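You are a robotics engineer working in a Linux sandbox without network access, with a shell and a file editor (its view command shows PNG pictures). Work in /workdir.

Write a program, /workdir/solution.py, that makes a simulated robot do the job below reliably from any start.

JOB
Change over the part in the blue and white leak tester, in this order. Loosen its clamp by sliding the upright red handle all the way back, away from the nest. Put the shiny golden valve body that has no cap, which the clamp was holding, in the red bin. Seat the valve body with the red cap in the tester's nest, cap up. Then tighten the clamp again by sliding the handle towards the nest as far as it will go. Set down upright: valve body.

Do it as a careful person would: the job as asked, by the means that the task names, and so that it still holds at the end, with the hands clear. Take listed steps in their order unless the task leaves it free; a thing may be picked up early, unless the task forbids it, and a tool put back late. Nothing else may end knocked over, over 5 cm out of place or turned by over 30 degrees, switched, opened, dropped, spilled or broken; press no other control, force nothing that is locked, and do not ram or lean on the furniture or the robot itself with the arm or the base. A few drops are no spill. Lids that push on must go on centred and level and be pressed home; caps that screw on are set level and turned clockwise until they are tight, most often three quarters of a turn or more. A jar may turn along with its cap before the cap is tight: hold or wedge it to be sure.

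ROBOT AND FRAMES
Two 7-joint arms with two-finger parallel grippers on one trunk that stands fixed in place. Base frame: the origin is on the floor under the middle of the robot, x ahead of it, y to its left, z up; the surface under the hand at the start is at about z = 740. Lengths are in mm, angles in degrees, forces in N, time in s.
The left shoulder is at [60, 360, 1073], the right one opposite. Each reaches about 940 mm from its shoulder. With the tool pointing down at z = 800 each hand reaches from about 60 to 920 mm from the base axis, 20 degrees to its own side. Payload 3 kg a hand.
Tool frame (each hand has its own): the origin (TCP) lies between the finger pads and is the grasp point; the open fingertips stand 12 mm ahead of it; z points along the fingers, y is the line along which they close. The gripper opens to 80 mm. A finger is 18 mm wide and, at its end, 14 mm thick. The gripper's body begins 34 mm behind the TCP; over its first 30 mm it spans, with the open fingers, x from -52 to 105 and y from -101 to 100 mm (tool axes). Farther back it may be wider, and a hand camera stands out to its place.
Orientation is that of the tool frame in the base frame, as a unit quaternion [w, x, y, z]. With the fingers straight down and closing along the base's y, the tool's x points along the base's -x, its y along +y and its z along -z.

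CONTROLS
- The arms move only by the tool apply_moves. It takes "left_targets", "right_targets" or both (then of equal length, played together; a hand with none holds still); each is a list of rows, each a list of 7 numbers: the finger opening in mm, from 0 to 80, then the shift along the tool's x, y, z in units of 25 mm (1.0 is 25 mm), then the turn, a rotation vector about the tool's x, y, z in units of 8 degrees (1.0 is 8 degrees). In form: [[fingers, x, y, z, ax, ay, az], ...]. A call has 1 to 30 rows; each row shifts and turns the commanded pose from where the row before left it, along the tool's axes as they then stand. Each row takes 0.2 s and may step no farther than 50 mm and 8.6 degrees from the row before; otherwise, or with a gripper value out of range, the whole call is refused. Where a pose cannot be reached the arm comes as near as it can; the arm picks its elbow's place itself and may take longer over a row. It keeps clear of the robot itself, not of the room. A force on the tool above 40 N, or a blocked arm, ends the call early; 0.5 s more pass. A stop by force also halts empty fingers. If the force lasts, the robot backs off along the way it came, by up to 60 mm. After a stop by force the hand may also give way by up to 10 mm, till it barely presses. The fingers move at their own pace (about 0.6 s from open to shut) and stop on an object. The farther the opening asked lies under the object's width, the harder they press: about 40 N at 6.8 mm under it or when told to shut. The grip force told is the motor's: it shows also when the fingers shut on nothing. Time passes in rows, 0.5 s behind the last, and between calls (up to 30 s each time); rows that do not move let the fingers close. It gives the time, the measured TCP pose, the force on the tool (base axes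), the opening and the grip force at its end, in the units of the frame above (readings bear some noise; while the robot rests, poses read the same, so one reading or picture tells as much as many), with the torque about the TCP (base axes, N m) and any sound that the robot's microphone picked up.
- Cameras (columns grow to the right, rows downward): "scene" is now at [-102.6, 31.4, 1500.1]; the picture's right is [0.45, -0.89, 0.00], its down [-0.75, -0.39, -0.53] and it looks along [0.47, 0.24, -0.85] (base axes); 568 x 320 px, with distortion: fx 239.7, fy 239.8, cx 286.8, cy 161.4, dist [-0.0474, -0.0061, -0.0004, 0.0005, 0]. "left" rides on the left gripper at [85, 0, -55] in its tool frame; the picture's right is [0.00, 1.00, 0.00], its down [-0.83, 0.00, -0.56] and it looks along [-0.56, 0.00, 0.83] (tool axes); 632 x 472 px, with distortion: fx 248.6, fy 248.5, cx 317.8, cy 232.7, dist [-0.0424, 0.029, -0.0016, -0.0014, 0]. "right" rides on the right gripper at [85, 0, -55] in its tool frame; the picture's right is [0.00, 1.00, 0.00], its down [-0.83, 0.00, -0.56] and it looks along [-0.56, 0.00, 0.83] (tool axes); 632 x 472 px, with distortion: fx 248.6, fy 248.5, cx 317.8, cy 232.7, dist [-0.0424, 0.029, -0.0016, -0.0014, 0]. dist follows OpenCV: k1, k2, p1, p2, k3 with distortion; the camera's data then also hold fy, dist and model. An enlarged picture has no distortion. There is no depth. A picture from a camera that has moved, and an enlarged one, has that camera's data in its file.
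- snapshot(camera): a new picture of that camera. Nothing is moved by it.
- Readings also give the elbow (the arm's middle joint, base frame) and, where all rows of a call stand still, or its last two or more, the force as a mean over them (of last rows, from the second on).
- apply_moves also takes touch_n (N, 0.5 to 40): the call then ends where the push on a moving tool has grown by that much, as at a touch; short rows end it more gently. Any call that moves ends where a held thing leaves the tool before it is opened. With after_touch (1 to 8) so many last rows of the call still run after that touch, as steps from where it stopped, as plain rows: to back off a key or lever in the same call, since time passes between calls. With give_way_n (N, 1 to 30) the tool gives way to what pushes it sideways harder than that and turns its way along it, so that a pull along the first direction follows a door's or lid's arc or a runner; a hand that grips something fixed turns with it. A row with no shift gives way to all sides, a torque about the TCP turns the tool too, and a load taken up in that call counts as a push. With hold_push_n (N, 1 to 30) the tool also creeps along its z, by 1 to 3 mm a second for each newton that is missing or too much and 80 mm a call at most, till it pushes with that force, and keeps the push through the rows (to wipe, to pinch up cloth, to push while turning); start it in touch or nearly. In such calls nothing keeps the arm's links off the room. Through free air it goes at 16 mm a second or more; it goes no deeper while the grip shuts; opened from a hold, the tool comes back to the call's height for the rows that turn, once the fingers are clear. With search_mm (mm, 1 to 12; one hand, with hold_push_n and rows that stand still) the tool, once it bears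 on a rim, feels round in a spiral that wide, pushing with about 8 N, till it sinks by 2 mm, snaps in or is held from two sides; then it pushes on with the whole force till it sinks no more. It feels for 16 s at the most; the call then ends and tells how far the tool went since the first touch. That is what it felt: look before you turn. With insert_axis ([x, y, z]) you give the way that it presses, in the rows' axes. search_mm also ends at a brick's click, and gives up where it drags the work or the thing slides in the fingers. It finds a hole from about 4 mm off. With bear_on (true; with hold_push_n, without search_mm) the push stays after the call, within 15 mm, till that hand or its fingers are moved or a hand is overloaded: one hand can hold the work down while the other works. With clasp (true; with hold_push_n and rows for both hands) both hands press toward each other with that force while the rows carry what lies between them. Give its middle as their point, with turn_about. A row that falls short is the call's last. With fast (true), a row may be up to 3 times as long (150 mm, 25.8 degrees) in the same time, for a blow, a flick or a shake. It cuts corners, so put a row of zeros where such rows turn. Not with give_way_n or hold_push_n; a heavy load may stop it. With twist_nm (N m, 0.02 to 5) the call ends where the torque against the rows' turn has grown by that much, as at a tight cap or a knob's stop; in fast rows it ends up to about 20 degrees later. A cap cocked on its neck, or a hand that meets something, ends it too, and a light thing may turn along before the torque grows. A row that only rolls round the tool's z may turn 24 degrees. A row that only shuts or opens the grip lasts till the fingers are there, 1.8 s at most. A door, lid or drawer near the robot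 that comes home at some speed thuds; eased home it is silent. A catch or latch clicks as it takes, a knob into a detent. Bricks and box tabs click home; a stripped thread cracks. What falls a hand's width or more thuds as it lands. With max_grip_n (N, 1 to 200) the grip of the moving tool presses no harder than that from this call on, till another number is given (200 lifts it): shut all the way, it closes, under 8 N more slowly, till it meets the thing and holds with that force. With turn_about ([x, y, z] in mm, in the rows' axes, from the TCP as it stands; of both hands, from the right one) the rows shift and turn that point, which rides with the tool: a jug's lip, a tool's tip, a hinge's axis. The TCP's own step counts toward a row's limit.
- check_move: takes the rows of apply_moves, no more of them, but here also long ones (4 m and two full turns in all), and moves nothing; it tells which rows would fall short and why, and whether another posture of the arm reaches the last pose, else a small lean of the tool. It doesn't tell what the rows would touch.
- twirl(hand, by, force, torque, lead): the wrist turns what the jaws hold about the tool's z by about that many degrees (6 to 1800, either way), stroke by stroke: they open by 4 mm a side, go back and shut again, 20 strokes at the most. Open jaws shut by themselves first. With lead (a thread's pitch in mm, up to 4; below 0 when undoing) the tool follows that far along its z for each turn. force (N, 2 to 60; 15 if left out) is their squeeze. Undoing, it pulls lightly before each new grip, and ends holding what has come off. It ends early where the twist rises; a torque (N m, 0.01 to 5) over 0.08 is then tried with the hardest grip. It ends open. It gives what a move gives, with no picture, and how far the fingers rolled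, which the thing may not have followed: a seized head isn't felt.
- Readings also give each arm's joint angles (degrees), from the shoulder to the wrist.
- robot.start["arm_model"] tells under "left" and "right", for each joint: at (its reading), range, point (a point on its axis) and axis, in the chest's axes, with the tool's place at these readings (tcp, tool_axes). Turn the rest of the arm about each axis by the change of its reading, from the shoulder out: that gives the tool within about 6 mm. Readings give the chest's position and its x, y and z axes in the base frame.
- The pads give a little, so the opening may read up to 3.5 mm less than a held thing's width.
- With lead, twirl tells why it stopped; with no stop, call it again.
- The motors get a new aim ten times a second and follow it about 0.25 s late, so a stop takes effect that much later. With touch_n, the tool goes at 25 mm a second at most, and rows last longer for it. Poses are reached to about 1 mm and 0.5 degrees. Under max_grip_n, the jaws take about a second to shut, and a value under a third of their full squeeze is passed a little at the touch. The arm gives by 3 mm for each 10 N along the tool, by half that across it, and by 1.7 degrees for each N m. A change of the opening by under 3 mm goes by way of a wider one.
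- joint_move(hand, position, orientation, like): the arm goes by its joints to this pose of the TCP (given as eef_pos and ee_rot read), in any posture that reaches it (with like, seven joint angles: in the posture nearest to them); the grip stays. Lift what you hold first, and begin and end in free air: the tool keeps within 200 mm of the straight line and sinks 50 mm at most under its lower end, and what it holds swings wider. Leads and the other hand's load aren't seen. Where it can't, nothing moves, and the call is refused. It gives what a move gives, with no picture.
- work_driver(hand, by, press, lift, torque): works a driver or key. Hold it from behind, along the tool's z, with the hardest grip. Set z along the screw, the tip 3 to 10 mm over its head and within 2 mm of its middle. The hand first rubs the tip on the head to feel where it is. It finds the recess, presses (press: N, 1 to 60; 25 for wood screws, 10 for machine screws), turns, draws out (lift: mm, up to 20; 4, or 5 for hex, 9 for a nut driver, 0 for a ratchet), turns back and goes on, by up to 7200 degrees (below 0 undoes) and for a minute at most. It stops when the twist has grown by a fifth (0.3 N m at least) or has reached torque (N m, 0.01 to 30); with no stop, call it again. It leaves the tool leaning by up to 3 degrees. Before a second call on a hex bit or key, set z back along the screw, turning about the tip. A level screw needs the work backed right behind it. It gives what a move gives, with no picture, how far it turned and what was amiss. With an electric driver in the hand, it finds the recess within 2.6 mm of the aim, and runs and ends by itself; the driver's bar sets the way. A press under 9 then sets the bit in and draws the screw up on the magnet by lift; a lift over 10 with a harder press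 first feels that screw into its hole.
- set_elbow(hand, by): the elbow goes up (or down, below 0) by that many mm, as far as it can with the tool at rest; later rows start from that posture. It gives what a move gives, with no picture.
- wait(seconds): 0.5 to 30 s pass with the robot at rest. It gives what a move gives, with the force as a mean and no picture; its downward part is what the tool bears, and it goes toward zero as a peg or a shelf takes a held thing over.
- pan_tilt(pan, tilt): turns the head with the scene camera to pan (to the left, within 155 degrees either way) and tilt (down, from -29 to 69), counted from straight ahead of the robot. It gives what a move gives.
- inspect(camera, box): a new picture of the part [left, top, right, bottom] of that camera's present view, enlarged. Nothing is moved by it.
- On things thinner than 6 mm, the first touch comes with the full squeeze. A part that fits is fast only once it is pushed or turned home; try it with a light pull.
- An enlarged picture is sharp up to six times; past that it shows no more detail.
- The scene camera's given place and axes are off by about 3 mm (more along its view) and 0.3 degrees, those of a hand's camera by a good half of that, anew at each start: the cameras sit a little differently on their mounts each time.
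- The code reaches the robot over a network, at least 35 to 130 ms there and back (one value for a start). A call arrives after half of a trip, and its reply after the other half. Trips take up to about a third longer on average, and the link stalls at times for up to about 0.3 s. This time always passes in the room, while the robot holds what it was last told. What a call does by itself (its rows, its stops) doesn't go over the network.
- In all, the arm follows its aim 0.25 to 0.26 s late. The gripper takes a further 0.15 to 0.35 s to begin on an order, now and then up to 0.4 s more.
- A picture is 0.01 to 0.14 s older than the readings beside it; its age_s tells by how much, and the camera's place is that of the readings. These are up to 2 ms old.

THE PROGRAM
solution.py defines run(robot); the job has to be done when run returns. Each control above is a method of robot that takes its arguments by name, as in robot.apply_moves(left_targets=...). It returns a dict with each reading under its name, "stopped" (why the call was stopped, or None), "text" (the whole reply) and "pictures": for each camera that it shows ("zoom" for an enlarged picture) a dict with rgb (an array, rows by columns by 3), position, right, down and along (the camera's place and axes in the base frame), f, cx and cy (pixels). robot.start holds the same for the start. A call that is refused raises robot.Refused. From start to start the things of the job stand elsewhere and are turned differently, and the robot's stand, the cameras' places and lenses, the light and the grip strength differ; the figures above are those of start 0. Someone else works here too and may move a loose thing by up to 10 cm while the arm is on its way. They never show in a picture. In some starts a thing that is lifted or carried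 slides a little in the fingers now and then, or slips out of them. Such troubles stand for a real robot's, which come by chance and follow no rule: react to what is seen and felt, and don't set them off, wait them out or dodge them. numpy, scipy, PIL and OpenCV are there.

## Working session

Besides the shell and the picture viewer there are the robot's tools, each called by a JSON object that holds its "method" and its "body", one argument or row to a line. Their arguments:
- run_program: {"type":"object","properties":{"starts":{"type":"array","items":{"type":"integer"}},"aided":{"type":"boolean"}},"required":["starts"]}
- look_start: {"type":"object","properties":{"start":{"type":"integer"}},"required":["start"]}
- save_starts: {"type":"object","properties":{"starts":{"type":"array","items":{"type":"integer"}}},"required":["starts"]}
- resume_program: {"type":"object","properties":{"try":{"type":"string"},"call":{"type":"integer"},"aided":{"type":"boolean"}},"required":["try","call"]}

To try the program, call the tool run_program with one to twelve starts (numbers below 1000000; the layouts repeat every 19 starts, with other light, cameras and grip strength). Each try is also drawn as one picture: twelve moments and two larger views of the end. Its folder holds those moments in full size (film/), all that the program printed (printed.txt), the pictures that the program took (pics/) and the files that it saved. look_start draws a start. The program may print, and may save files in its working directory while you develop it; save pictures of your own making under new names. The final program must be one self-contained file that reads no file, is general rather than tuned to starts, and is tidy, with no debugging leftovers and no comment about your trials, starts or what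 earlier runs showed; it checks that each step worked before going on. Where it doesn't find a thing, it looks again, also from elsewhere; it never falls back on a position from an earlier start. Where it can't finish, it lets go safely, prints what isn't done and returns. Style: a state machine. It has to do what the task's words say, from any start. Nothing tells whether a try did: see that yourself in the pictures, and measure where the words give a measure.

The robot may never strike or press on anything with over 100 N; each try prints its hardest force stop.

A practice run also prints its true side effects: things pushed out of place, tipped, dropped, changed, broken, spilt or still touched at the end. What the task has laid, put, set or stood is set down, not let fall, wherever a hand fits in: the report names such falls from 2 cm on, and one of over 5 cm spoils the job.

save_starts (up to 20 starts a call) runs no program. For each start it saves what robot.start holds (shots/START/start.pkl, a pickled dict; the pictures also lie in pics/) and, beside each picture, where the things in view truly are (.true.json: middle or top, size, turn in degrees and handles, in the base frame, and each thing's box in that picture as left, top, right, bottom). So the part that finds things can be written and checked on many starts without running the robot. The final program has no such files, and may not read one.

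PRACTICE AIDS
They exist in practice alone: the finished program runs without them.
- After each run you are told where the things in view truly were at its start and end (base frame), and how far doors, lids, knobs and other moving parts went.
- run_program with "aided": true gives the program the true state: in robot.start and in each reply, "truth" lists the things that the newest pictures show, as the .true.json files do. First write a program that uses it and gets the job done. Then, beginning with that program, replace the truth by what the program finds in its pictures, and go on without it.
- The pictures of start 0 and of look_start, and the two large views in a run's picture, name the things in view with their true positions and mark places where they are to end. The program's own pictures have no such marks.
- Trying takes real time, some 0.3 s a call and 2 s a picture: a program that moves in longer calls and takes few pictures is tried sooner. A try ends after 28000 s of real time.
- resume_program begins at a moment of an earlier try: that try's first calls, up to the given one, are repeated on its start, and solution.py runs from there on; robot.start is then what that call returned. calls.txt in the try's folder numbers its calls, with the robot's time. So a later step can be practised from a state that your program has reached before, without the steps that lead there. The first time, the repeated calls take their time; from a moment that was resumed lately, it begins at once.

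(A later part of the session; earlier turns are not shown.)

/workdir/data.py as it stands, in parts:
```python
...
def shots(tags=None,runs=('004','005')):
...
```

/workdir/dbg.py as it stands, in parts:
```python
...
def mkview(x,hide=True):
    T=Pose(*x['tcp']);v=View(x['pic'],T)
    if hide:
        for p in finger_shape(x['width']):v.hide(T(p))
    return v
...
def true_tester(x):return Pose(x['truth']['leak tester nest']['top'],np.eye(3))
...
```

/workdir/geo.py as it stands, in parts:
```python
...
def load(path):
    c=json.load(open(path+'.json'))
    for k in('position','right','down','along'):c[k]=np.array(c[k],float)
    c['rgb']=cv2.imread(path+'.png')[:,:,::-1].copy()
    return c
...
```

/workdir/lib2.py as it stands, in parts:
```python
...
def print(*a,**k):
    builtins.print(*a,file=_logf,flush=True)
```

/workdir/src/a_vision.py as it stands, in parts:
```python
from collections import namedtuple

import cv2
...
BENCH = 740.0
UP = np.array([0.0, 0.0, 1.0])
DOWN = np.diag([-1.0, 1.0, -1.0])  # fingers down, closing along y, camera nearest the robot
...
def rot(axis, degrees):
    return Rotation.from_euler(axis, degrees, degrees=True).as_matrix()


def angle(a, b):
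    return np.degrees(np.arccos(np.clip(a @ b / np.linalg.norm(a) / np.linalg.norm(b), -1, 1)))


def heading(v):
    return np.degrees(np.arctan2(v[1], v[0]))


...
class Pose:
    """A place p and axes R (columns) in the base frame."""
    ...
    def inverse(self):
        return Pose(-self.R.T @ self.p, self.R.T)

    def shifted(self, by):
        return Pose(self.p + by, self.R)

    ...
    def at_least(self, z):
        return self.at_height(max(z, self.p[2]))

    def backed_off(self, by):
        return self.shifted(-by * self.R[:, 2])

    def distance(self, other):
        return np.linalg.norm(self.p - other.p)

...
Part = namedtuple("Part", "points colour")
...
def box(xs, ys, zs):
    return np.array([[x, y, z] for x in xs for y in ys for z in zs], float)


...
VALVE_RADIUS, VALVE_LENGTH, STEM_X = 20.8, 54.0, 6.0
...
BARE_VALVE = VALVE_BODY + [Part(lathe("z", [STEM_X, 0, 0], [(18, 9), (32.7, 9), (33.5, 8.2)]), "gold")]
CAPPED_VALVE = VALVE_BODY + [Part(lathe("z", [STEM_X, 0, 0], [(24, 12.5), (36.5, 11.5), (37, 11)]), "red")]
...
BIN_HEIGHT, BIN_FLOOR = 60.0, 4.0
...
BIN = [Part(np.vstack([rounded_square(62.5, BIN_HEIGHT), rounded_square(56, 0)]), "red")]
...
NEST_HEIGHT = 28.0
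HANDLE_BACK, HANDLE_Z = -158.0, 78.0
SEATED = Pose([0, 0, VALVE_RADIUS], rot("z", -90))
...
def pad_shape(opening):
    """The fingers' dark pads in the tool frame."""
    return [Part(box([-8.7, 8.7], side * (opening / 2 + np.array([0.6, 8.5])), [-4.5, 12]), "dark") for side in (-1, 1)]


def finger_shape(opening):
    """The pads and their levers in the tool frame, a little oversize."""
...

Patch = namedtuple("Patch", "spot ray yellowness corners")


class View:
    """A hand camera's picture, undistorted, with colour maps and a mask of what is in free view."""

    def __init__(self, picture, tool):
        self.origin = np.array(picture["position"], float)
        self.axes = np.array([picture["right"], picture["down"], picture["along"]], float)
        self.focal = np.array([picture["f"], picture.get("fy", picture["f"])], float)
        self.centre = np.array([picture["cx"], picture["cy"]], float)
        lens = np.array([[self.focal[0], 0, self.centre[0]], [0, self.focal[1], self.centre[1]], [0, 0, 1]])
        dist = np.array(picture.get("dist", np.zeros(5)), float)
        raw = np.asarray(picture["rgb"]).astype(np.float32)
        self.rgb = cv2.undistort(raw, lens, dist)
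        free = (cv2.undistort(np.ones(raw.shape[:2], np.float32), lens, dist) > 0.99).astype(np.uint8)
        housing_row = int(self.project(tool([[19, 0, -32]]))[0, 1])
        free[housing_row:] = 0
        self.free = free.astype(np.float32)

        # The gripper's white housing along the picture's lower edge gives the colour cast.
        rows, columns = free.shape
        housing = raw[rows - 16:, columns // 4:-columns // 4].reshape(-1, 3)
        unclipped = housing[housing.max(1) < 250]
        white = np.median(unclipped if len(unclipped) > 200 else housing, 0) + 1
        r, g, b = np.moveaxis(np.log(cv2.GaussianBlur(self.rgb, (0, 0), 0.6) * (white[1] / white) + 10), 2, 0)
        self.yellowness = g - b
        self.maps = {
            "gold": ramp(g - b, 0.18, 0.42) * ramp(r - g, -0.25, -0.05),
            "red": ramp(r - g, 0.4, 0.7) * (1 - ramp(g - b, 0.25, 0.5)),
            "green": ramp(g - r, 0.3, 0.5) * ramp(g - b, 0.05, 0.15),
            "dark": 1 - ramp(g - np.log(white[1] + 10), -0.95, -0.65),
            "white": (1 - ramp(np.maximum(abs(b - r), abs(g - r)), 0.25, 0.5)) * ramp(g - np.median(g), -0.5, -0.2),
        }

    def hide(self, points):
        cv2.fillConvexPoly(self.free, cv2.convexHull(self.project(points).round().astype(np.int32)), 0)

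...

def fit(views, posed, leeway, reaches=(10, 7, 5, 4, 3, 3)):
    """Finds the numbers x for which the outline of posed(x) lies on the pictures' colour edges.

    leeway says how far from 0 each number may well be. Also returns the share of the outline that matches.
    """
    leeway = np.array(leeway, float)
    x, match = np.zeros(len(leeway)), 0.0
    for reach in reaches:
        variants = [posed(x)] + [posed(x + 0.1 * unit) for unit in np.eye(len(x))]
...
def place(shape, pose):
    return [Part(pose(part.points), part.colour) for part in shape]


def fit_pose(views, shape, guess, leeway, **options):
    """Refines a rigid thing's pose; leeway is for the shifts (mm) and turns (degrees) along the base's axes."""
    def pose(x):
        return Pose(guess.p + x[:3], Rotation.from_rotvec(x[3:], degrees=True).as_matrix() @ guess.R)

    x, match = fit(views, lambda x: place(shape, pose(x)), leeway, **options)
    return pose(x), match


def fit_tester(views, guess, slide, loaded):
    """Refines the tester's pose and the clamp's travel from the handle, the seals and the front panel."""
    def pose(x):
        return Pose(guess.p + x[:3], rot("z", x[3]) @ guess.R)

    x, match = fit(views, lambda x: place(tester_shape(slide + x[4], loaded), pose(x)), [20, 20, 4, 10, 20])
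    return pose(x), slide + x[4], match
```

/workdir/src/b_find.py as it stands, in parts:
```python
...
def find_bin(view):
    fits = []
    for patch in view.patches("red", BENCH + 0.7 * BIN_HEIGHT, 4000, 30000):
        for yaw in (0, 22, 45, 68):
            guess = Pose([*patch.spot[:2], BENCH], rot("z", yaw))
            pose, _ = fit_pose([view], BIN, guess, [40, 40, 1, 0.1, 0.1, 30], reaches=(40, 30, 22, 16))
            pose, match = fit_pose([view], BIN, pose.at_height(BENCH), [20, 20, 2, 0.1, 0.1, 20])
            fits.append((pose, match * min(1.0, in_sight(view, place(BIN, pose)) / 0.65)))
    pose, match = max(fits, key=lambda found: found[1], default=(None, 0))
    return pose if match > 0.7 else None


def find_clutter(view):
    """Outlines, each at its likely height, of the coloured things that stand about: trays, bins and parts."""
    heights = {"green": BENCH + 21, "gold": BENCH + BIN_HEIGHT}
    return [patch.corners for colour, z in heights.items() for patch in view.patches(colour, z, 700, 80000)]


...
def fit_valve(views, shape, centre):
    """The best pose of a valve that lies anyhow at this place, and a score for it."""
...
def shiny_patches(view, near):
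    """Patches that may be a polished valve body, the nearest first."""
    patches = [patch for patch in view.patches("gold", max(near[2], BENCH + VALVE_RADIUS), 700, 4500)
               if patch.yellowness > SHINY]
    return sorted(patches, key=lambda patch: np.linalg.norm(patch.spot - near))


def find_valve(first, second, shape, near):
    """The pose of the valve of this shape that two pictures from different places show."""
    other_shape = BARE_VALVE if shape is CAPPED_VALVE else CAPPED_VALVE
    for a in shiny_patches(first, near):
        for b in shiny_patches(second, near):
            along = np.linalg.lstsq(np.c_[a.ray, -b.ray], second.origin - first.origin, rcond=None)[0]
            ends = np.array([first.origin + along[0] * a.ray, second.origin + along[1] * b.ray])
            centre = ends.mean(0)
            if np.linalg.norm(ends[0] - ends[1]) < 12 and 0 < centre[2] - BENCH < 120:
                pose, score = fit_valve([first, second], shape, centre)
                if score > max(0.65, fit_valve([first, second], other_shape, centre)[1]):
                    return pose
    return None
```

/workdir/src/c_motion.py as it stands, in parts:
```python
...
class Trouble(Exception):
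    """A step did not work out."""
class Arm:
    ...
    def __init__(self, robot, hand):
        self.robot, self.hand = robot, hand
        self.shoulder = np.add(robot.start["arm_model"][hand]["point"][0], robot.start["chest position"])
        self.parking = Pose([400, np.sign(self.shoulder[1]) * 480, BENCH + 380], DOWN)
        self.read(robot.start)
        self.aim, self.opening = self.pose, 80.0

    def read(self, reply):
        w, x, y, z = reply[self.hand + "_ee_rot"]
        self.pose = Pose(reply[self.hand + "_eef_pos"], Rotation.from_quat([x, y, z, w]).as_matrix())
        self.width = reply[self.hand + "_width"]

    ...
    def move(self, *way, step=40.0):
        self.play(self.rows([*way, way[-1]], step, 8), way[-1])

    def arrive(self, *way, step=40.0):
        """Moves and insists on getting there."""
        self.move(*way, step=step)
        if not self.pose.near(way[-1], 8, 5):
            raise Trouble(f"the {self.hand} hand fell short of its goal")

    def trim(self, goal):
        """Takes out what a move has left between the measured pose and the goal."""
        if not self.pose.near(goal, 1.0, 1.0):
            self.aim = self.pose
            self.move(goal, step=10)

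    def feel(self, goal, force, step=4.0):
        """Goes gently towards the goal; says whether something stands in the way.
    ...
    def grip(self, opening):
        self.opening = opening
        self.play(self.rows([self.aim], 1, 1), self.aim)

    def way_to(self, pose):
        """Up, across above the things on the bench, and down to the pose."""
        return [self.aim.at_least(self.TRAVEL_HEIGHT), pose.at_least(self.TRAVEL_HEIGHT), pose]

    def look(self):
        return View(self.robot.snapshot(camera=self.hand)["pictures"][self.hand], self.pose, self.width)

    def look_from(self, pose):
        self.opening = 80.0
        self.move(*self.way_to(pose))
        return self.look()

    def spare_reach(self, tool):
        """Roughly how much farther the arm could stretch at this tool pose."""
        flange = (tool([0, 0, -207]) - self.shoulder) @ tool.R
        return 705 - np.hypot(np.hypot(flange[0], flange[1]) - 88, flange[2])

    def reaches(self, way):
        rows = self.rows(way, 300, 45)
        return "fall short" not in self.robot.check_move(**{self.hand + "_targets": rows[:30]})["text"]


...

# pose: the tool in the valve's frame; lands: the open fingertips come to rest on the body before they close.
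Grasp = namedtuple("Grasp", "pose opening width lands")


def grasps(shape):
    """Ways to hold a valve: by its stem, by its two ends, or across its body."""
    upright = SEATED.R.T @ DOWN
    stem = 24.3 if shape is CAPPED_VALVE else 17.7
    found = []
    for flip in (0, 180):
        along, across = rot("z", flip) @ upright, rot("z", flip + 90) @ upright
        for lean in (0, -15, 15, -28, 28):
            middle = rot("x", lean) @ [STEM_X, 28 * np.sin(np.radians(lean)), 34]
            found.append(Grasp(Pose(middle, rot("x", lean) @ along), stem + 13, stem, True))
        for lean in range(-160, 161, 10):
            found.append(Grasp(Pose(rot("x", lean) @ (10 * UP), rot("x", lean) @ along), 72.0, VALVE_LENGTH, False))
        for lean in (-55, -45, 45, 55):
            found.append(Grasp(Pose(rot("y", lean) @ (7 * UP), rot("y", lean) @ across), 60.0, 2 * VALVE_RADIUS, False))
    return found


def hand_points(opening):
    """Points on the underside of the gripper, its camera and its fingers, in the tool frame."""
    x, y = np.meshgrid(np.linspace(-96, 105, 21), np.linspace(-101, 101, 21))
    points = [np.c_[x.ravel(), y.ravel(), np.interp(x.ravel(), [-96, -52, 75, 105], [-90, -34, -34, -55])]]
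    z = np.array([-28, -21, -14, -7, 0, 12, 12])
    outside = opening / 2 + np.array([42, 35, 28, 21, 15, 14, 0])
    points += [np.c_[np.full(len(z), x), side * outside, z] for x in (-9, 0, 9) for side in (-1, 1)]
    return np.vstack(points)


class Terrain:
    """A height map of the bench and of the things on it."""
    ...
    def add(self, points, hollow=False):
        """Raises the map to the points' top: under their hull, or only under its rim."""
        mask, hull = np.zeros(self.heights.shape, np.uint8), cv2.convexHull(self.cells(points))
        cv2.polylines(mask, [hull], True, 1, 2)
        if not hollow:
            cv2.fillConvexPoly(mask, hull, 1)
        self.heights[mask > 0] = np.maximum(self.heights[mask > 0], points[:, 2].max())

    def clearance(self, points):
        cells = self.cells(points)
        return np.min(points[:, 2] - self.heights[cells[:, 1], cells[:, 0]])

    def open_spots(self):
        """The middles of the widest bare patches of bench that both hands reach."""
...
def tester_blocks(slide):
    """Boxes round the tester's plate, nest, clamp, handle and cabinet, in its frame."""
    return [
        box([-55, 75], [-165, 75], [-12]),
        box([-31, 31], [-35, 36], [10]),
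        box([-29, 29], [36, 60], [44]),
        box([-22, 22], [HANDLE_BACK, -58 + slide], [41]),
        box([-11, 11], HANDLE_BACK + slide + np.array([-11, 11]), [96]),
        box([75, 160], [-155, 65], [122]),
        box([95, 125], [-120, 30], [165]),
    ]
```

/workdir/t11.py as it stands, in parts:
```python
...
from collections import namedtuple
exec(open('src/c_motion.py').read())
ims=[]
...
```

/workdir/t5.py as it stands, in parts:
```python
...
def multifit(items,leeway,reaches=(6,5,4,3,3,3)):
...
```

View /workdir/v/a.png

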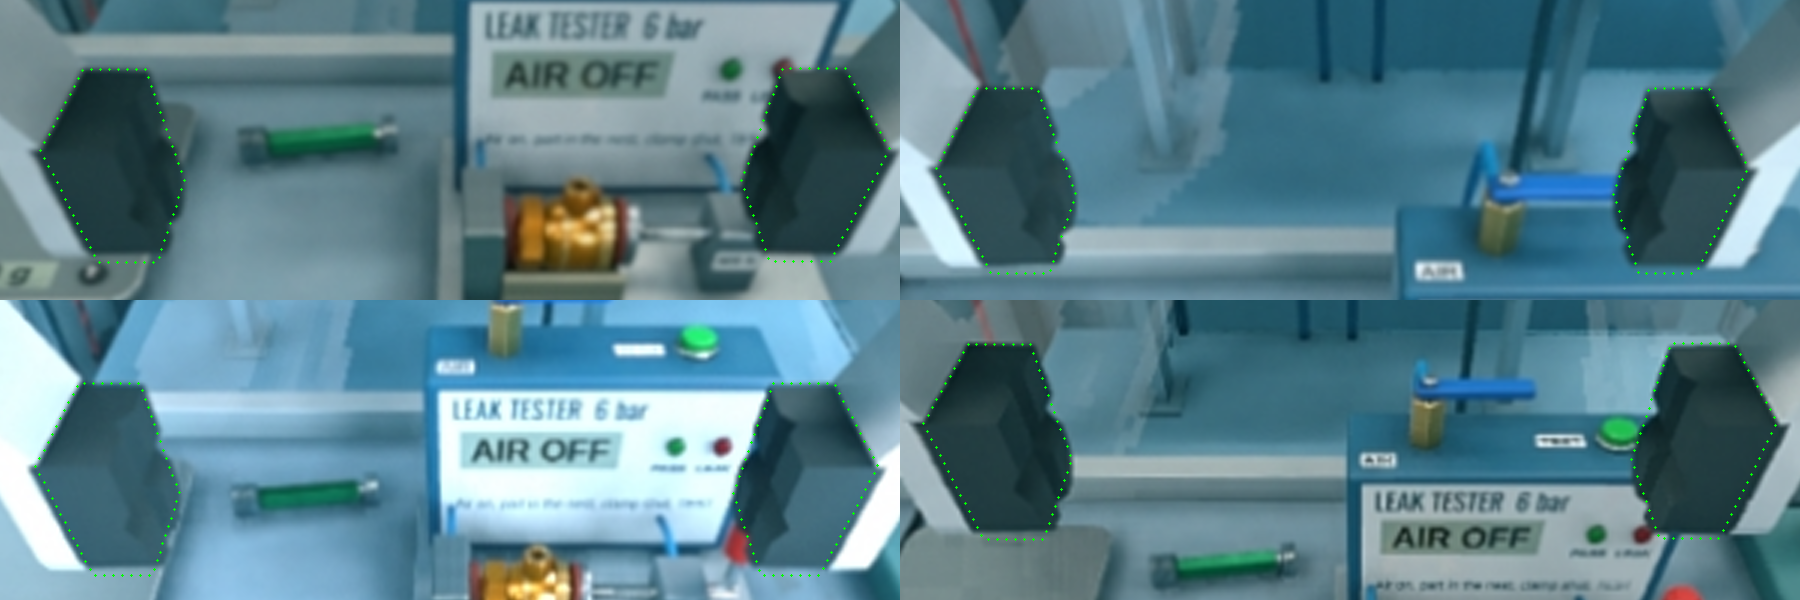

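```bash
cd /workdir && cat > t13.py <<'EOF'
__name__='x'
exec(open('t5.py').read())
S=shots();items=[]
for st in sorted({s['start'] for s in S}):
    D={s['tag']:s for s in S if s['start']==st}
    s0=pickle.load(open(f'shots/{st}/start.pkl','rb'));q=s0['left_ee_rot'];T0=Pose(s0['left_eef_pos'],Rotation.from_quat([*q[1:],q[0]]).as_matrix())
    cam=lambda p:Pose(p['position'],np.array([p['right'],p['down'],p['along']]).T)
    mount=T0.inverse()*cam(s0['pictures']['left'])
    s=D['tester'];T=true_tester(s);P,slide,m=fit_tester([mkview(s)],T,27,1);off=P.p-T.p
    for tag in('survey','tester'):
        s=D[tag];tool=cam(s['pic'])*mount.inverse();v=View(s['pic'],tool);tool=tool.shifted(off)
        items.append((v,lambda d,tool=tool:place([Part(box([-8.7+d[0],8.7+d[1]], side*(40+np.array([0.6+d[2], 8.5+d[3]])), [-4.5+d[4], 11+d[5]]), "dark") for side in (-1, 1)],tool)))
print(multifit(items,[2]*6))
EOF
python t13.py
```

```text
413
(array([-0.8, -0.8, -0.6,  1. , -0.3, -0.5]), np.float64(0.5806572068707991))
```

```bash
cd /workdir && sed -i 's/box(\[-8.7, 8.7\], side \* (opening \/ 2 + np.array(\[0.6, 8.5\])), \[-4.5, 12\])/box([-9.5, 8], side * (opening \/ 2 + np.array([0, 9.5])), [-4.8, 10.5])/' src/a_vision.py && python t12.py
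```

```text
0 tester [ 0.  -1.3 -1. ] [ 0.1 -0.9 -0.4] 0.81 [ 0.1 -0.9 -0.4] 0.70 [-0.  -1.  -0.9] 0.70 [ 0.4 -1.  -0.7] 0.84 [-0.1 -0.9 -0.9] 0.67 
2 tester [ 1.2 -1.2  0.7] [ 1.2 -1.6  0.4] 0.84 [ 1.1 -1.6  0.4] 0.76 [ 1.  -1.6  0.3] 0.75 [ 1.2 -1.7  0.5] 0.76 [ 1.1 -1.5  0.3] 0.78 
3 tester [-0.  -0.7 -0.7] [ 0.1 -0.1 -0.7] 0.80 [-0.  -0.1 -0.4] 0.77 [-0.1 -0.1 -0.5] 0.80 [ 0.4 -0.2 -0.8] 0.88 [ 0.1 -0.1 -0.8] 0.77 
4 tester [ 1.6  2.  -3.7] [ 1.4  2.  -4. ] 0.77 [ 1.5  2.  -4. ] 0.76 [ 1.3  2.1 -4.4] 0.69 [ 1.3  2.1 -4. ] 0.80 [ 1.1  2.1 -4.4] 0.73 
5 tester [0.5 1.7 0.4] [0.6 1.4 0.8] 0.78 [0.5 1.3 1. ] 0.64 [0.5 1.4 0.4] 0.70 [0.6 1.4 0.7] 0.82 [0.1 1.3 0.7] 0.79 
6 tester [-1.5 -0.6  1.9] [-2.6 -0.1  1.8] 0.67 [-2.4 -0.2  2.2] 0.79 [-2.6 -0.1  1.8] 0.63 [-2.3 -0.2  2.1] 0.71 [-2.8 -0.1  1.8] 0.70 
7 tester [ 0.1  0.7 -0.1] [0.7 0.8 0. ] 0.61 [0.2 1.1 0.2] 0.75 [ 0.2  1.1 -0.3] 0.62 [-0.1  1.  -0.1] 0.64 [-0.1  1.1 -0.1] 0.60 
8 tester [-0.7 -2.2  0.7] [-1.6 -1.6  0.4] 0.68 [-1.5 -1.6  0.9] 0.74 [-1.5 -1.6  0.4] 0.70 [-1.3 -1.6  0.9] 0.74 [-1.3 -1.6  0.2] 0.66 
9 tester [-0.5 -0.6 -2.1] [-0.9 -0.5 -2.2] 0.71 [-1.  -0.4 -2. ] 0.62 [-1.1 -0.4 -2.7] 0.63 
16 tester [1.6 0.4 1.5] [ 1.4 -0.2  1.6] 0.81 [ 1.4 -0.2  1.6] 0.75 [ 1.4 -0.3  1.4] 0.71 [ 1.6 -0.4  1.6] 0.82 [ 1.4 -0.2  1.7] 0.76 
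18 tester [-0.3  1.2  1.5] [-0.4  1.6  2.3] 0.69 [-0.4  1.6  1.6] 0.66 [-0.4  1.6  1.6] 0.58 [0.3 1.3 1.8] 0.70 [-0.1  1.5  1.4] 0.64 
[-0.2  0.1  0.1] [0.4 0.4 0.4] [ 84.7   0.1 -55.6] [[ 0.  -0.8 -0.6]
 [ 1.  -0.   0. ]
 [-0.  -0.6  0.8]]
```

View /workdir/v/a.png

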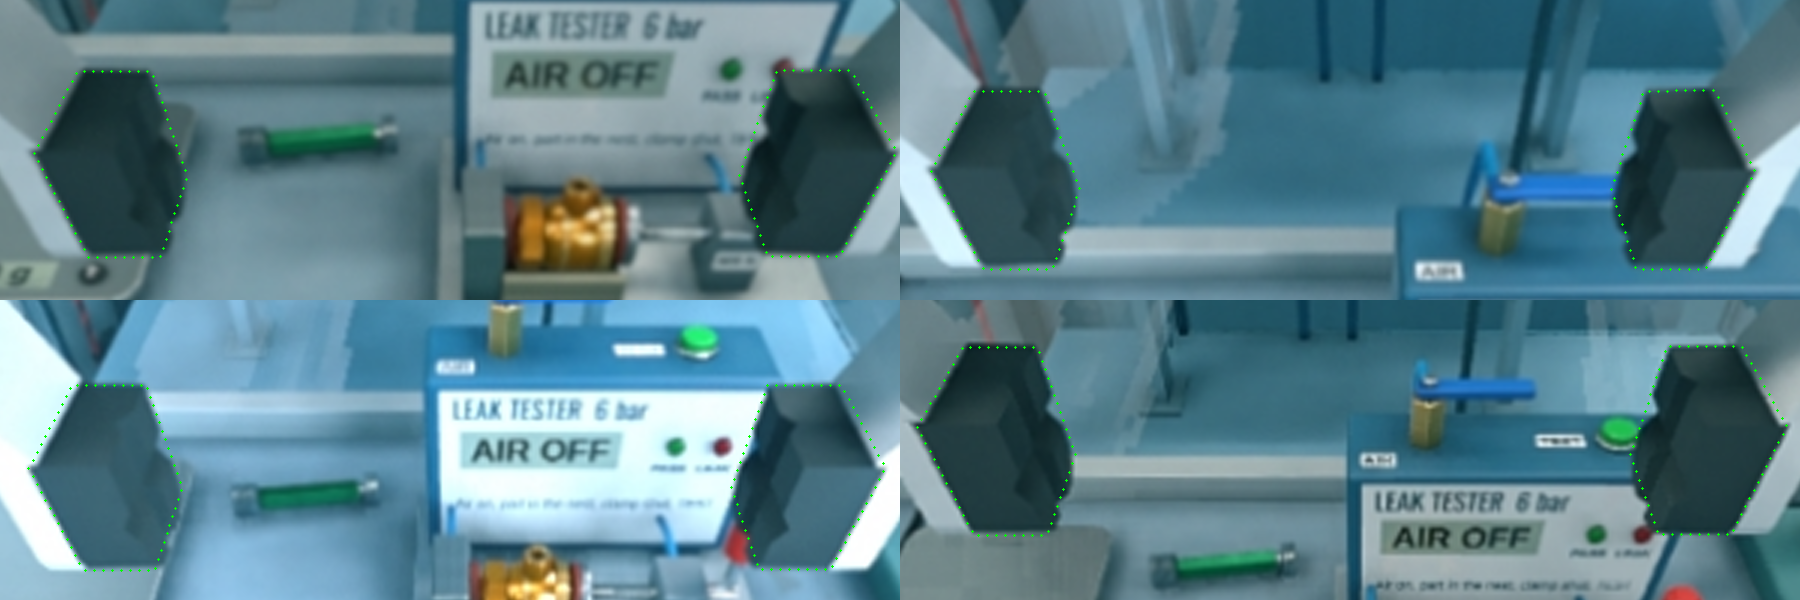

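```bash
cd /workdir && python - <<'EOF'
s=open('src/a_vision.py').read()
s=s.replace('from collections import namedtuple\n','''"""Changes over the valve body in the leak tester.

The hand camera finds things by fitting the outlines of simple models to colour edges. A state
machine does the job step by step and looks at the result of each step before it goes on.
"""
from collections import Counter, namedtuple
from enum import Enum, auto
''')
s=s.replace('''    return [Part(box([-9.5, 8], side * (opening / 2 + np.array([0, 9.5])), [-4.8, 10.5]), "dark") for side in (-1, 1)]''','''    y = opening / 2 + np.array([0, 9.5])
    return [Part(box([-9.5, 8], side * y, [-4.8, 10.5]), "dark") for side in (-1, 1)]''')
s=s.replace('''class View:''','''def camera_pose(picture):
    return Pose(picture["position"], np.array([picture["right"], picture["down"], picture["along"]], float).T)


class View:''')
s=s.replace('''        self.origin = np.array(picture["position"], float)
        self.axes = np.array([picture["right"], picture["down"], picture["along"]], float)
''','''        camera = camera_pose(picture)
        self.origin, self.axes, self.tool = camera.p, camera.R.T, tool
''')
open('src/a_vision.py','w').write(s)
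s=open('src/c_motion.py').read()
s=s.replace('''        self.aim, self.opening = self.pose, 80.0
''','''        self.aim, self.opening = self.pose, 80.0
        self.mount = self.pose.inverse() * camera_pose(robot.start["pictures"][hand])
        self.mount_errors = []
''')
s=s.replace('''        return View(self.robot.snapshot(camera=self.hand)["pictures"][self.hand], self.pose, self.width)
''','''        """A new picture. Where the open pads show in it tells how far the camera sits off its mount."""
        picture = self.robot.snapshot(camera=self.hand)["pictures"][self.hand]
        tool = camera_pose(picture) * self.mount.inverse()
        view = View(picture, tool)
        if self.width > 79:
            seen, match = fit_pose([view], pad_shape(80), tool, [5, 5, 5, 0.01, 0.01, 0.01], (14, 10, 7, 5, 4, 3, 3))
            if match > 0.5:
                self.mount_errors.append(tool.inverse()(seen.p))
        if self.mount_errors:
            view.origin = view.origin - tool.R @ np.median(self.mount_errors, 0)
        for points in finger_shape(self.width):
            view.hide(tool(points))
        return view
''')
s=s.replace('''# pose: the tool in the valve's frame; lands: the open fingertips come to rest on the body before they close.
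Grasp = namedtuple("Grasp", "pose opening width lands")
''','''Grasp = namedtuple("Grasp", "pose opening width cost")  # pose: the tool in the valve's frame
''')
a=s.index('def grasps(');b=s.index('def hand_points')
s=s[:a]+'''def grasps(shape):
    """Ways to hold a valve: by its stem, by its two ends, or across its body."""
    # The bare stem is short: there the fingertips go down till they touch the body.
    stem, height = (24.3, 35.5) if shape is CAPPED_VALVE else (17.7, 32.0)
    found = []
    for flip in (0, 180):
        along, across = (rot("z", flip + turn) @ SEATED.R.T @ DOWN for turn in (0, 90))
        for lean in (0, -15, 15, -28, 28):
            middle = rot("x", lean) @ [STEM_X, 28 * np.sin(np.radians(lean)), height]
            found.append(Grasp(Pose(middle, rot("x", lean) @ along), stem + 13, stem, 1.5 * abs(lean)))
        for lean in range(-160, 161, 10):
            found.append(Grasp(Pose(rot("x", lean) @ (10 * UP), rot("x", lean) @ along), 72.0, VALVE_LENGTH, 50))
        for lean in (-55, -45, 45, 55):
            found.append(Grasp(Pose(rot("y", lean) @ (7 * UP), rot("y", lean) @ across), 60.0, 2 * VALVE_RADIUS, 60))
    return found


'''+s[b:]
s=s.replace('box([-29, 29], [36, 60], [44])','box([-29, 29], [38, 60], [44])')
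s=s.replace('''    """Boxes round the tester's plate, nest, clamp, handle and cabinet, in its frame."""''','''    """Boxes round the tester's plate, nest, clamp, handle and cabinet and the machines beside it, in its frame."""''')
s=s.replace('''        box([95, 125], [-120, 30], [165]),
''','''        box([95, 125], [-120, 30], [165]),
        box([10, 300], [-800, -230], [500]),
        box([10, 300], [200, 800], [100]),
''')
open('src/c_motion.py','w').write(s)
s=open('src/a_vision.py').read()
s=s.replace("def fit_pose(views, shape, guess, leeway, **options):","def fit_pose(views, shape, guess, leeway, reaches=REACHES):").replace("leeway, **options)","leeway, reaches)")
s=s.replace("def fit(views, posed, leeway, reaches=(10, 7, 5, 4, 3, 3)):","def fit(views, posed, leeway, reaches=REACHES):")
s=s.replace('''Patch = namedtuple(''','''REACHES = (10, 7, 5, 4, 3, 3)  # how far a fit looks for edges in each of its rounds, in pixels

Patch = namedtuple(''')
open('src/a_vision.py','w').write(s)
s=open('src/b_find.py').read()
a=s.index('def find_valve(')
s=s[:a]+'''def identify_valve(views, shape, centre):
    """The pose of what lies at this place if it is a valve of this shape and not of the other."""
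    pose, score = fit_valve(views, shape, centre)
    _, other_score = fit_valve(views, BARE_VALVE if shape is CAPPED_VALVE else CAPPED_VALVE, centre)
    return pose if score > max(0.65, other_score) else None


def find_valve(first, second, shape, near):
    """The pose of the valve of this shape that two pictures from different places show."""
    for a in shiny_patches(first, near):
        for b in shiny_patches(second, near):
            along = np.linalg.lstsq(np.c_[a.ray, -b.ray], second.origin - first.origin, rcond=None)[0]
            ends = np.array([first.origin + along[0] * a.ray, second.origin + along[1] * b.ray])
            centre = ends.mean(0)
            if np.linalg.norm(ends[0] - ends[1]) < 12 and 0 < centre[2] - BENCH < 120:
                pose = identify_valve([first, second], shape, centre)
                if pose is not None and np.linalg.norm(pose.p - near) < 110:
                    return pose
    return None
'''
s=s.replace("reaches=(40, 30, 22, 16)","(40, 30, 22, 16)")
open('src/b_find.py','w').write(s)
EOF
cat > src/d_job.py <<'EOF'


# ---------------------------------------------------------------- the job

class State(Enum):
    SURVEY = auto()
    LOOSEN = auto()
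    FIND = auto()
    PLAN = auto()
    GRASP = auto()
    CARRY = auto()
    SET_DOWN = auto()
    TIGHTEN = auto()
    DONE = auto()


STEPS = ("loosen the clamp", "put the old valve body in the red bin",
         "seat the capped valve body in the nest", "tighten the clamp")
OVERVIEWS = ((520, 60), (410, -110), (420, 220), (590, -110), (600, 180))
CARRY_HEIGHT = BENCH + BIN_HEIGHT + 43  # of the valve's middle
CLAMP_OPEN, CLAMP_TIGHT = 1.5, 30.5  # the travel with the handle right back, and with the seals on the valve


def yaw_of(tool):
    return heading(-tool.R[:, 0])


def lean_of(tool):
    return 180 - tool.tilt


class Changeover:
    """The state machine. FIND to SET_DOWN serve first the old valve body, then the capped one."""

    def __init__(self, robot):
        self.robot = robot
        self.left, self.right = Arm(robot, "left"), Arm(robot, "right")
        self.arm = self.right
        self.tester = self.slide = self.bin = None
        self.clutter = []
        self.shape = BARE_VALVE  # the valve being dealt with
        self.valve = None  # its pose when last seen
        self.grasp = self.target = None
        self.held = None  # its pose in the tool frame while the hand has it
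        self.done = set()

    def run(self):
        # For each state: what it does, where to go on after trouble, and how often it may run for one valve.
        table = {
            State.SURVEY: (self.survey, State.SURVEY, 3),
            State.LOOSEN: (self.loosen, State.LOOSEN, 4),
            State.FIND: (self.find, State.FIND, 16),
            State.PLAN: (self.plan, State.FIND, 12),
            State.GRASP: (self.take, State.FIND, 12),
            State.CARRY: (self.carry, State.FIND, 16),
            State.SET_DOWN: (self.set_down, State.FIND, 16),
            State.TIGHTEN: (self.tighten, State.TIGHTEN, 4),
        }
        state, visits = State.SURVEY, Counter()
        while state is not State.DONE:
            action, fallback, limit = table[state]
            visit = (state, self.shape is BARE_VALVE)
            visits[visit] += 1
            if visits[visit] > limit:
                break
            try:
                state = action()
            except (Trouble, self.robot.Refused) as trouble:
                print(f"{state.name}: {trouble}")
                self.let_go()
                state = fallback
        self.let_go()
        missing = [step for step in STEPS if step not in self.done]
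        print("Not done: " + "; ".join(missing) if missing else "The changeover is done.")

    def let_go(self):
        """Lowers what the hand still holds till it rests, opens the fingers and rises clear."""
        arm = self.arm
        try:
            if self.held is not None:
                self.valve = arm.pose * self.held
                if self.holding():
                    arm.feel(arm.aim.shifted([0, 0, BENCH + VALVE_RADIUS - 5 - self.valve.p[2]]), 4)
        except (Trouble, self.robot.Refused) as trouble:
            print(f"While setting down: {trouble}")
        self.held = None
        try:
            if arm.opening == 0:
                arm.grip(min(arm.width + 14, 80.0))
            away = arm.aim.backed_off(30) if arm.aim.p[2] < arm.TRAVEL_HEIGHT - 30 else arm.aim
            arm.move(away, away.at_least(arm.TRAVEL_HEIGHT), step=20)
        except (Trouble, self.robot.Refused) as trouble:
            print(f"While letting go: {trouble}")

    def use(self, arm):
        """Makes this the working arm and parks the other."""
        if arm is not self.arm:
            self.arm.arrive(*self.arm.way_to(self.arm.parking))
            self.arm = arm

    # ------------------------------------------------------------ looking

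    def overviews(self):
        """Pictures of the bench from above, one place after another."""
        for x, y in OVERVIEWS:
            self.use(self.left)
            yield self.arm.look_from(Pose([x, y, BENCH + 340], rot("y", 10) @ DOWN))

    def search(self, finder, name):
        for view in self.overviews():
            found = finder(view)
            if found is not None:
                return found
        raise Trouble(f"{name} is not in sight")

    def map_bench(self):
        self.clutter = find_clutter(next(self.overviews()))
        self.bin = self.search(find_bin, "the red bin")

    def measure_tester(self, loaded):
        """Looks closely at the tester for its pose and the clamp's travel, and returns the picture."""
        self.use(self.left)
        for place in ([-50, -45, 170], [-80, -70, 200], [-110, -20, 180]):
            view = self.arm.look_from(self.tester * Pose(place, DOWN))
            tester, slide, match = fit_tester([view], self.tester, self.slide, loaded)
            if match > 0.6:
                self.tester, self.slide = tester, slide
                return view
        raise Trouble("the tester cannot be made out from close by")

    def examine(self, place):
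        """Looks at a place at a slant and from above; the valve's pose if it is there."""
        above = Pose([min(place[0] + 50, self.tester.p[0] - 40), place[1], BENCH + 190], DOWN)
        if self.arm.spare_reach(above) < -40:
            self.use(max(self.left, self.right, key=lambda arm: arm.spare_reach(above)))
        views = [self.arm.look_from(pose) for pose in (above.shifted([-130, 0, 0]), above)]
        return find_valve(*views, self.shape, place)

    def pick_out_valve(self, view):
        """Examines the shiny things that an overview shows, the likeliest first."""
        near = self.valve.p if self.valve else view.origin
        spots = [patch.spot for patch in shiny_patches(view, near) if patch.spot[0] < self.tester.p[0] + 100]
        for spot in sorted(spots, key=lambda spot: identify_valve([view], self.shape, spot) is None)[:2]:
            valve = self.examine(spot)
            if valve is not None:
                return valve
        return None

    def in_bin(self, valve):
        x, y, z = self.bin.inverse()(valve.p)
        return max(abs(x), abs(y)) < 45 and z < BIN_HEIGHT - 15

    def seated(self, valve):
        x, y, z = self.tester.inverse()(valve.p) - SEATED.p
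        skew = angle(valve.R[:, 0], self.tester.R[:, 1])
        return abs(x) < 3.5 and abs(y) < 5 and abs(z) < 2.5 and valve.tilt < 7 and min(skew, 180 - skew) < 7

    def holding(self):
        return self.arm.opening == 0 and abs(self.arm.width - self.grasp.width) < 5

    def look_at_load(self):
        """Measures how the valve sits in the fingers, and where the bin stands now."""
        if not self.holding():
            raise Trouble("the valve body has left the fingers")
        view = self.arm.look()
        valve, match = fit_pose([view], self.shape, view.tool * self.held, [3, 3, 6, 4, 4, 8], (20, 14) + REACHES)
        if match > 0.5:
            self.held = view.tool.inverse() * valve
        view.hide(view.tool(self.held(points_of(self.shape))))
        self.bin = find_bin(view) or self.bin
        return view

    # ------------------------------------------------------------ planning

    def terrain(self):
        terrain = Terrain(self.tester.p[2] - NEST_HEIGHT)
        for block in tester_blocks(self.slide):
            terrain.add(self.tester(block))
        terrain.add(self.bin(points_of(BIN)), hollow=True)
        for corners in self.clutter:
            if np.linalg.norm(corners[:, :2] - self.valve.p[:2], axis=1).max() > 75:
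                terrain.add(corners)
        return terrain

    def targets(self, terrain):
        """Poses to set the valve down in, with costs: at its destination, else on the bench to grasp it anew."""
        yaws = [self.tester.R @ SEATED.R @ rot("z", yaw) for yaw in (0, -30, 30, -60, 60, -90, 90, -135, 135, 180)]
        if self.shape is CAPPED_VALVE:
            targets = [(0, self.tester * SEATED)]
        else:
            offsets = (0, -8, 8, -16, 16)
            targets = [(np.hypot(x, y), Pose(self.bin([x, y, BIN_FLOOR + VALVE_RADIUS]), R))
                       for x in offsets for y in offsets for R in yaws]
        for rank, spot in enumerate(terrain.open_spots()):
            for R in yaws:
                cost = 300 + 10 * rank + 0.4 * angle(R[:, 0], yaws[0][:, 0])
                targets += [(cost + 4 * abs(roll), Pose(spot + VALVE_RADIUS * UP, R @ rot("x", roll)))
                            for roll in (0, -60, 60, -107, 107)]
        return sorted(targets, key=lambda target: target[0])

    @staticmethod
    def strain(arm, tool, opening, terrain):
        """How awkward a tool pose is; infinite if it is out of reach or there is no room for the hand."""
        if lean_of(tool) > 52 or abs(yaw_of(tool)) > 100 or arm.spare_reach(tool) < 0:
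            return np.inf
        if terrain.clearance(tool(hand_points(opening))) < 2:
            return np.inf
        return 0.2 * abs(yaw_of(tool)) + lean_of(tool) ** 2 / 60

    def places_for(self, arm, grasp, terrain, targets):
        """The targets that suit a grasp as (cost, target), the best first."""
        places = []
        for cost, target in targets:
            if len(places) >= 6 and cost > places[0][0] + 60:
                break
            cost += self.strain(arm, target * grasp.pose, grasp.opening, terrain)
            if cost < np.inf:
                places.append((cost, target))
        return sorted(places, key=lambda option: option[0])

    def carry_way(self, start, end, held):
        """Tool poses that take the valve up, along the front of the tester, and to above its target."""
        start, end = (tool.shifted((CARRY_HEIGHT - tool(held.p)[2]) * UP) for tool in (start, end))
        if start.distance(end) < 40:
            return [start, end]
        lane = self.tester.p[0] - 100
        return [start, *(tool.shifted([min(lane - tool.p[0], 0), 0, 0]) for tool in (start, end)), end]

    def choose_grasp(self):
        """Picks the arm, the grasp and the target; says whether there is any."""
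        terrain = self.terrain()
        targets = self.targets(terrain)
        picks = [(grasp.cost + 40 * (arm is not self.arm) + self.strain(arm, self.valve * grasp.pose, grasp.opening, terrain),
                  arm, grasp) for arm in (self.left, self.right) for grasp in grasps(self.shape)]
        options = []
        for cost, arm, grasp in sorted(picks, key=lambda pick: pick[0]):
            if cost == np.inf or len(options) >= 6 and cost > min(option[0] for option in options) + 60:
                break
            options += [(cost + more, arm, grasp, target)
                        for more, target in self.places_for(arm, grasp, terrain, targets)[:6]]
        for _, arm, grasp, target in sorted(options, key=lambda option: option[0])[:40]:
            self.use(arm)
            pick, put = self.valve * grasp.pose, target * grasp.pose
            if arm.reaches([*arm.way_to(pick), *self.carry_way(pick, put, grasp.pose.inverse()), put]):
                self.grasp, self.target = grasp, target
                return True
        return False

    # ------------------------------------------------------------ states

    def survey(self):
        self.map_bench()
        self.tester, self.slide = self.search(find_tester, "the leak tester")
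        self.measure_tester(True)
        self.valve = self.tester * SEATED
        return State.LOOSEN

    def slide_handle(self, to):
        """Grips the handle and slides it towards this travel till it meets its stop."""
        self.use(self.left)
        arm = self.arm

        def at(slide):
            return self.tester * Pose([0, HANDLE_BACK + slide, 82], rot("y", -25) @ DOWN)

        arm.opening = 50.0
        arm.arrive(*arm.way_to(at(self.slide).backed_off(75)), at(self.slide).backed_off(35))
        if arm.feel(at(self.slide), 10, 8):
            raise Trouble("something is in the way of the handle")
        arm.grip(0)
        if abs(arm.width - 22) > 4:
            raise Trouble("the fingers missed the handle")
        arm.feel(at(to), 15)
        self.slide = self.tester.inverse()(arm.pose.p)[1] - HANDLE_BACK
        arm.grip(50.0)
        arm.move(arm.aim.backed_off(75))

    def loosen(self):
        self.slide_handle(-10)
        self.measure_tester(True)
        if self.slide > CLAMP_OPEN:
            raise Trouble("the handle is not all the way back")
        self.done.add(STEPS[0])
        return State.FIND

    def find(self):
        """Finds the valve; this is also the check on each setting down."""
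        valve = self.examine(self.valve.p) if self.valve else None
        self.valve = valve or self.search(self.pick_out_valve, "the valve body")
        if self.shape is CAPPED_VALVE:
            if self.seated(self.valve):
                self.done.add(STEPS[2])
                return State.TIGHTEN
        else:
            self.bin = find_bin(self.arm.look()) or self.bin
            if self.in_bin(self.valve) and self.valve.tilt < 15:
                self.done.add(STEPS[1])
                return self.turn_to_capped_valve()
        return State.PLAN

    def turn_to_capped_valve(self):
        self.shape, self.valve = CAPPED_VALVE, None
        return State.FIND

    def plan(self):
        if self.valve.tilt < 8:
            self.valve = self.valve.levelled()
            if self.choose_grasp():
                return State.GRASP
        self.map_bench()
        if self.choose_grasp():
            return State.GRASP
        if self.shape is BARE_VALVE and self.in_bin(self.valve):
            print("The old valve body lies in the red bin, where the hand has no room to stand it upright.")
            return self.turn_to_capped_valve()
        raise Trouble("there is no room to grasp the valve body")

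    def take(self):
        arm, grasp = self.arm, self.grasp
        gap = 62 - np.linalg.norm(grasp.pose.p)
        above = (self.valve * grasp.pose).backed_off(gap)
        arm.opening = grasp.opening
        arm.arrive(*arm.way_to(above.backed_off(40)), above)
        valve, match = fit_pose([arm.look()], self.shape, self.valve, [6, 6, 1.5, 2, 2, 8])
        if match < 0.55 or not valve.near(self.valve, 6, 10):
            raise Trouble("the valve body is no longer where it was seen")
        self.valve = valve.levelled() if valve.tilt < 6 else valve
        tool = self.valve * grasp.pose
        arm.trim(tool.backed_off(gap))
        if arm.feel(tool, 3):
            if arm.pose.distance(tool) > 5:
                raise Trouble("the fingers met something short of the valve body")
            arm.move(arm.aim.backed_off(1))
        arm.grip(0)
        self.held = arm.pose.inverse() * self.valve
        if not self.holding():
            self.held = None
            raise Trouble("the fingers missed the valve body")
        return State.CARRY

    def tool_for_target(self):
        return self.target * self.held.inverse()

    def carry(self):
        """Brings the valve to above its target, and follows the bin if that has been moved."""
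        arm = self.arm
        way = self.carry_way(arm.aim, self.tool_for_target(), self.held)
        arm.arrive(way[0], step=15)
        arm.arrive(*way[1:], step=25)
        planned_bin = self.bin
        view = self.look_at_load()
        if self.shape is BARE_VALVE and self.in_bin(self.target, planned_bin) and find_bin(view) is None:
            self.bin = self.search_for_bin_with_load()
        if self.bin.distance(planned_bin) < 6:
            return State.SET_DOWN
        terrain = self.terrain()
        places = self.places_for(arm, self.grasp._replace(pose=self.held.inverse()), terrain, self.targets(terrain))
        if not places:
            raise Trouble("there is no place to set the valve body down")
        self.target = places[0][1]
        return State.CARRY

    def set_down(self):
        arm = self.arm
        lift = CARRY_HEIGHT - self.target.p[2]
        arm.trim(self.tool_for_target().shifted(lift * UP))
        if not arm.feel(self.tool_for_target().shifted(18 * UP), 6, 5):
            self.look_at_load()
            arm.trim(self.tool_for_target().shifted(18 * UP))
            arm.feel(self.tool_for_target().shifted(-8 * UP), 4, 3)
        self.look_at_load()
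        self.valve = arm.pose * self.held
        if self.valve.p[2] > self.target.p[2] + 4:
            print("SET_DOWN: the valve body touched too high; lifting it again")
            return State.CARRY
        self.held = None
        arm.grip(self.grasp.opening)
        self.let_go()
        return State.FIND

    def tighten(self):
        self.slide_handle(45)
        view = self.measure_tester(True)
        valve, match = fit_pose([view], CAPPED_VALVE, self.valve.shifted(2 * self.tester.R[:, 1]), [3, 3, 1, 3, 3, 3])
        if match < 0.6 or not self.seated(valve):
            print("TIGHTEN: the valve body is no longer seated")
            self.done.discard(STEPS[2])
            return State.LOOSEN
        if self.slide < CLAMP_TIGHT:
            raise Trouble("the clamp is not tight")
        self.done.add(STEPS[3])
        return State.DONE


def run(robot):
    Changeover(robot).run()
EOF
```

```text
(no output)
```

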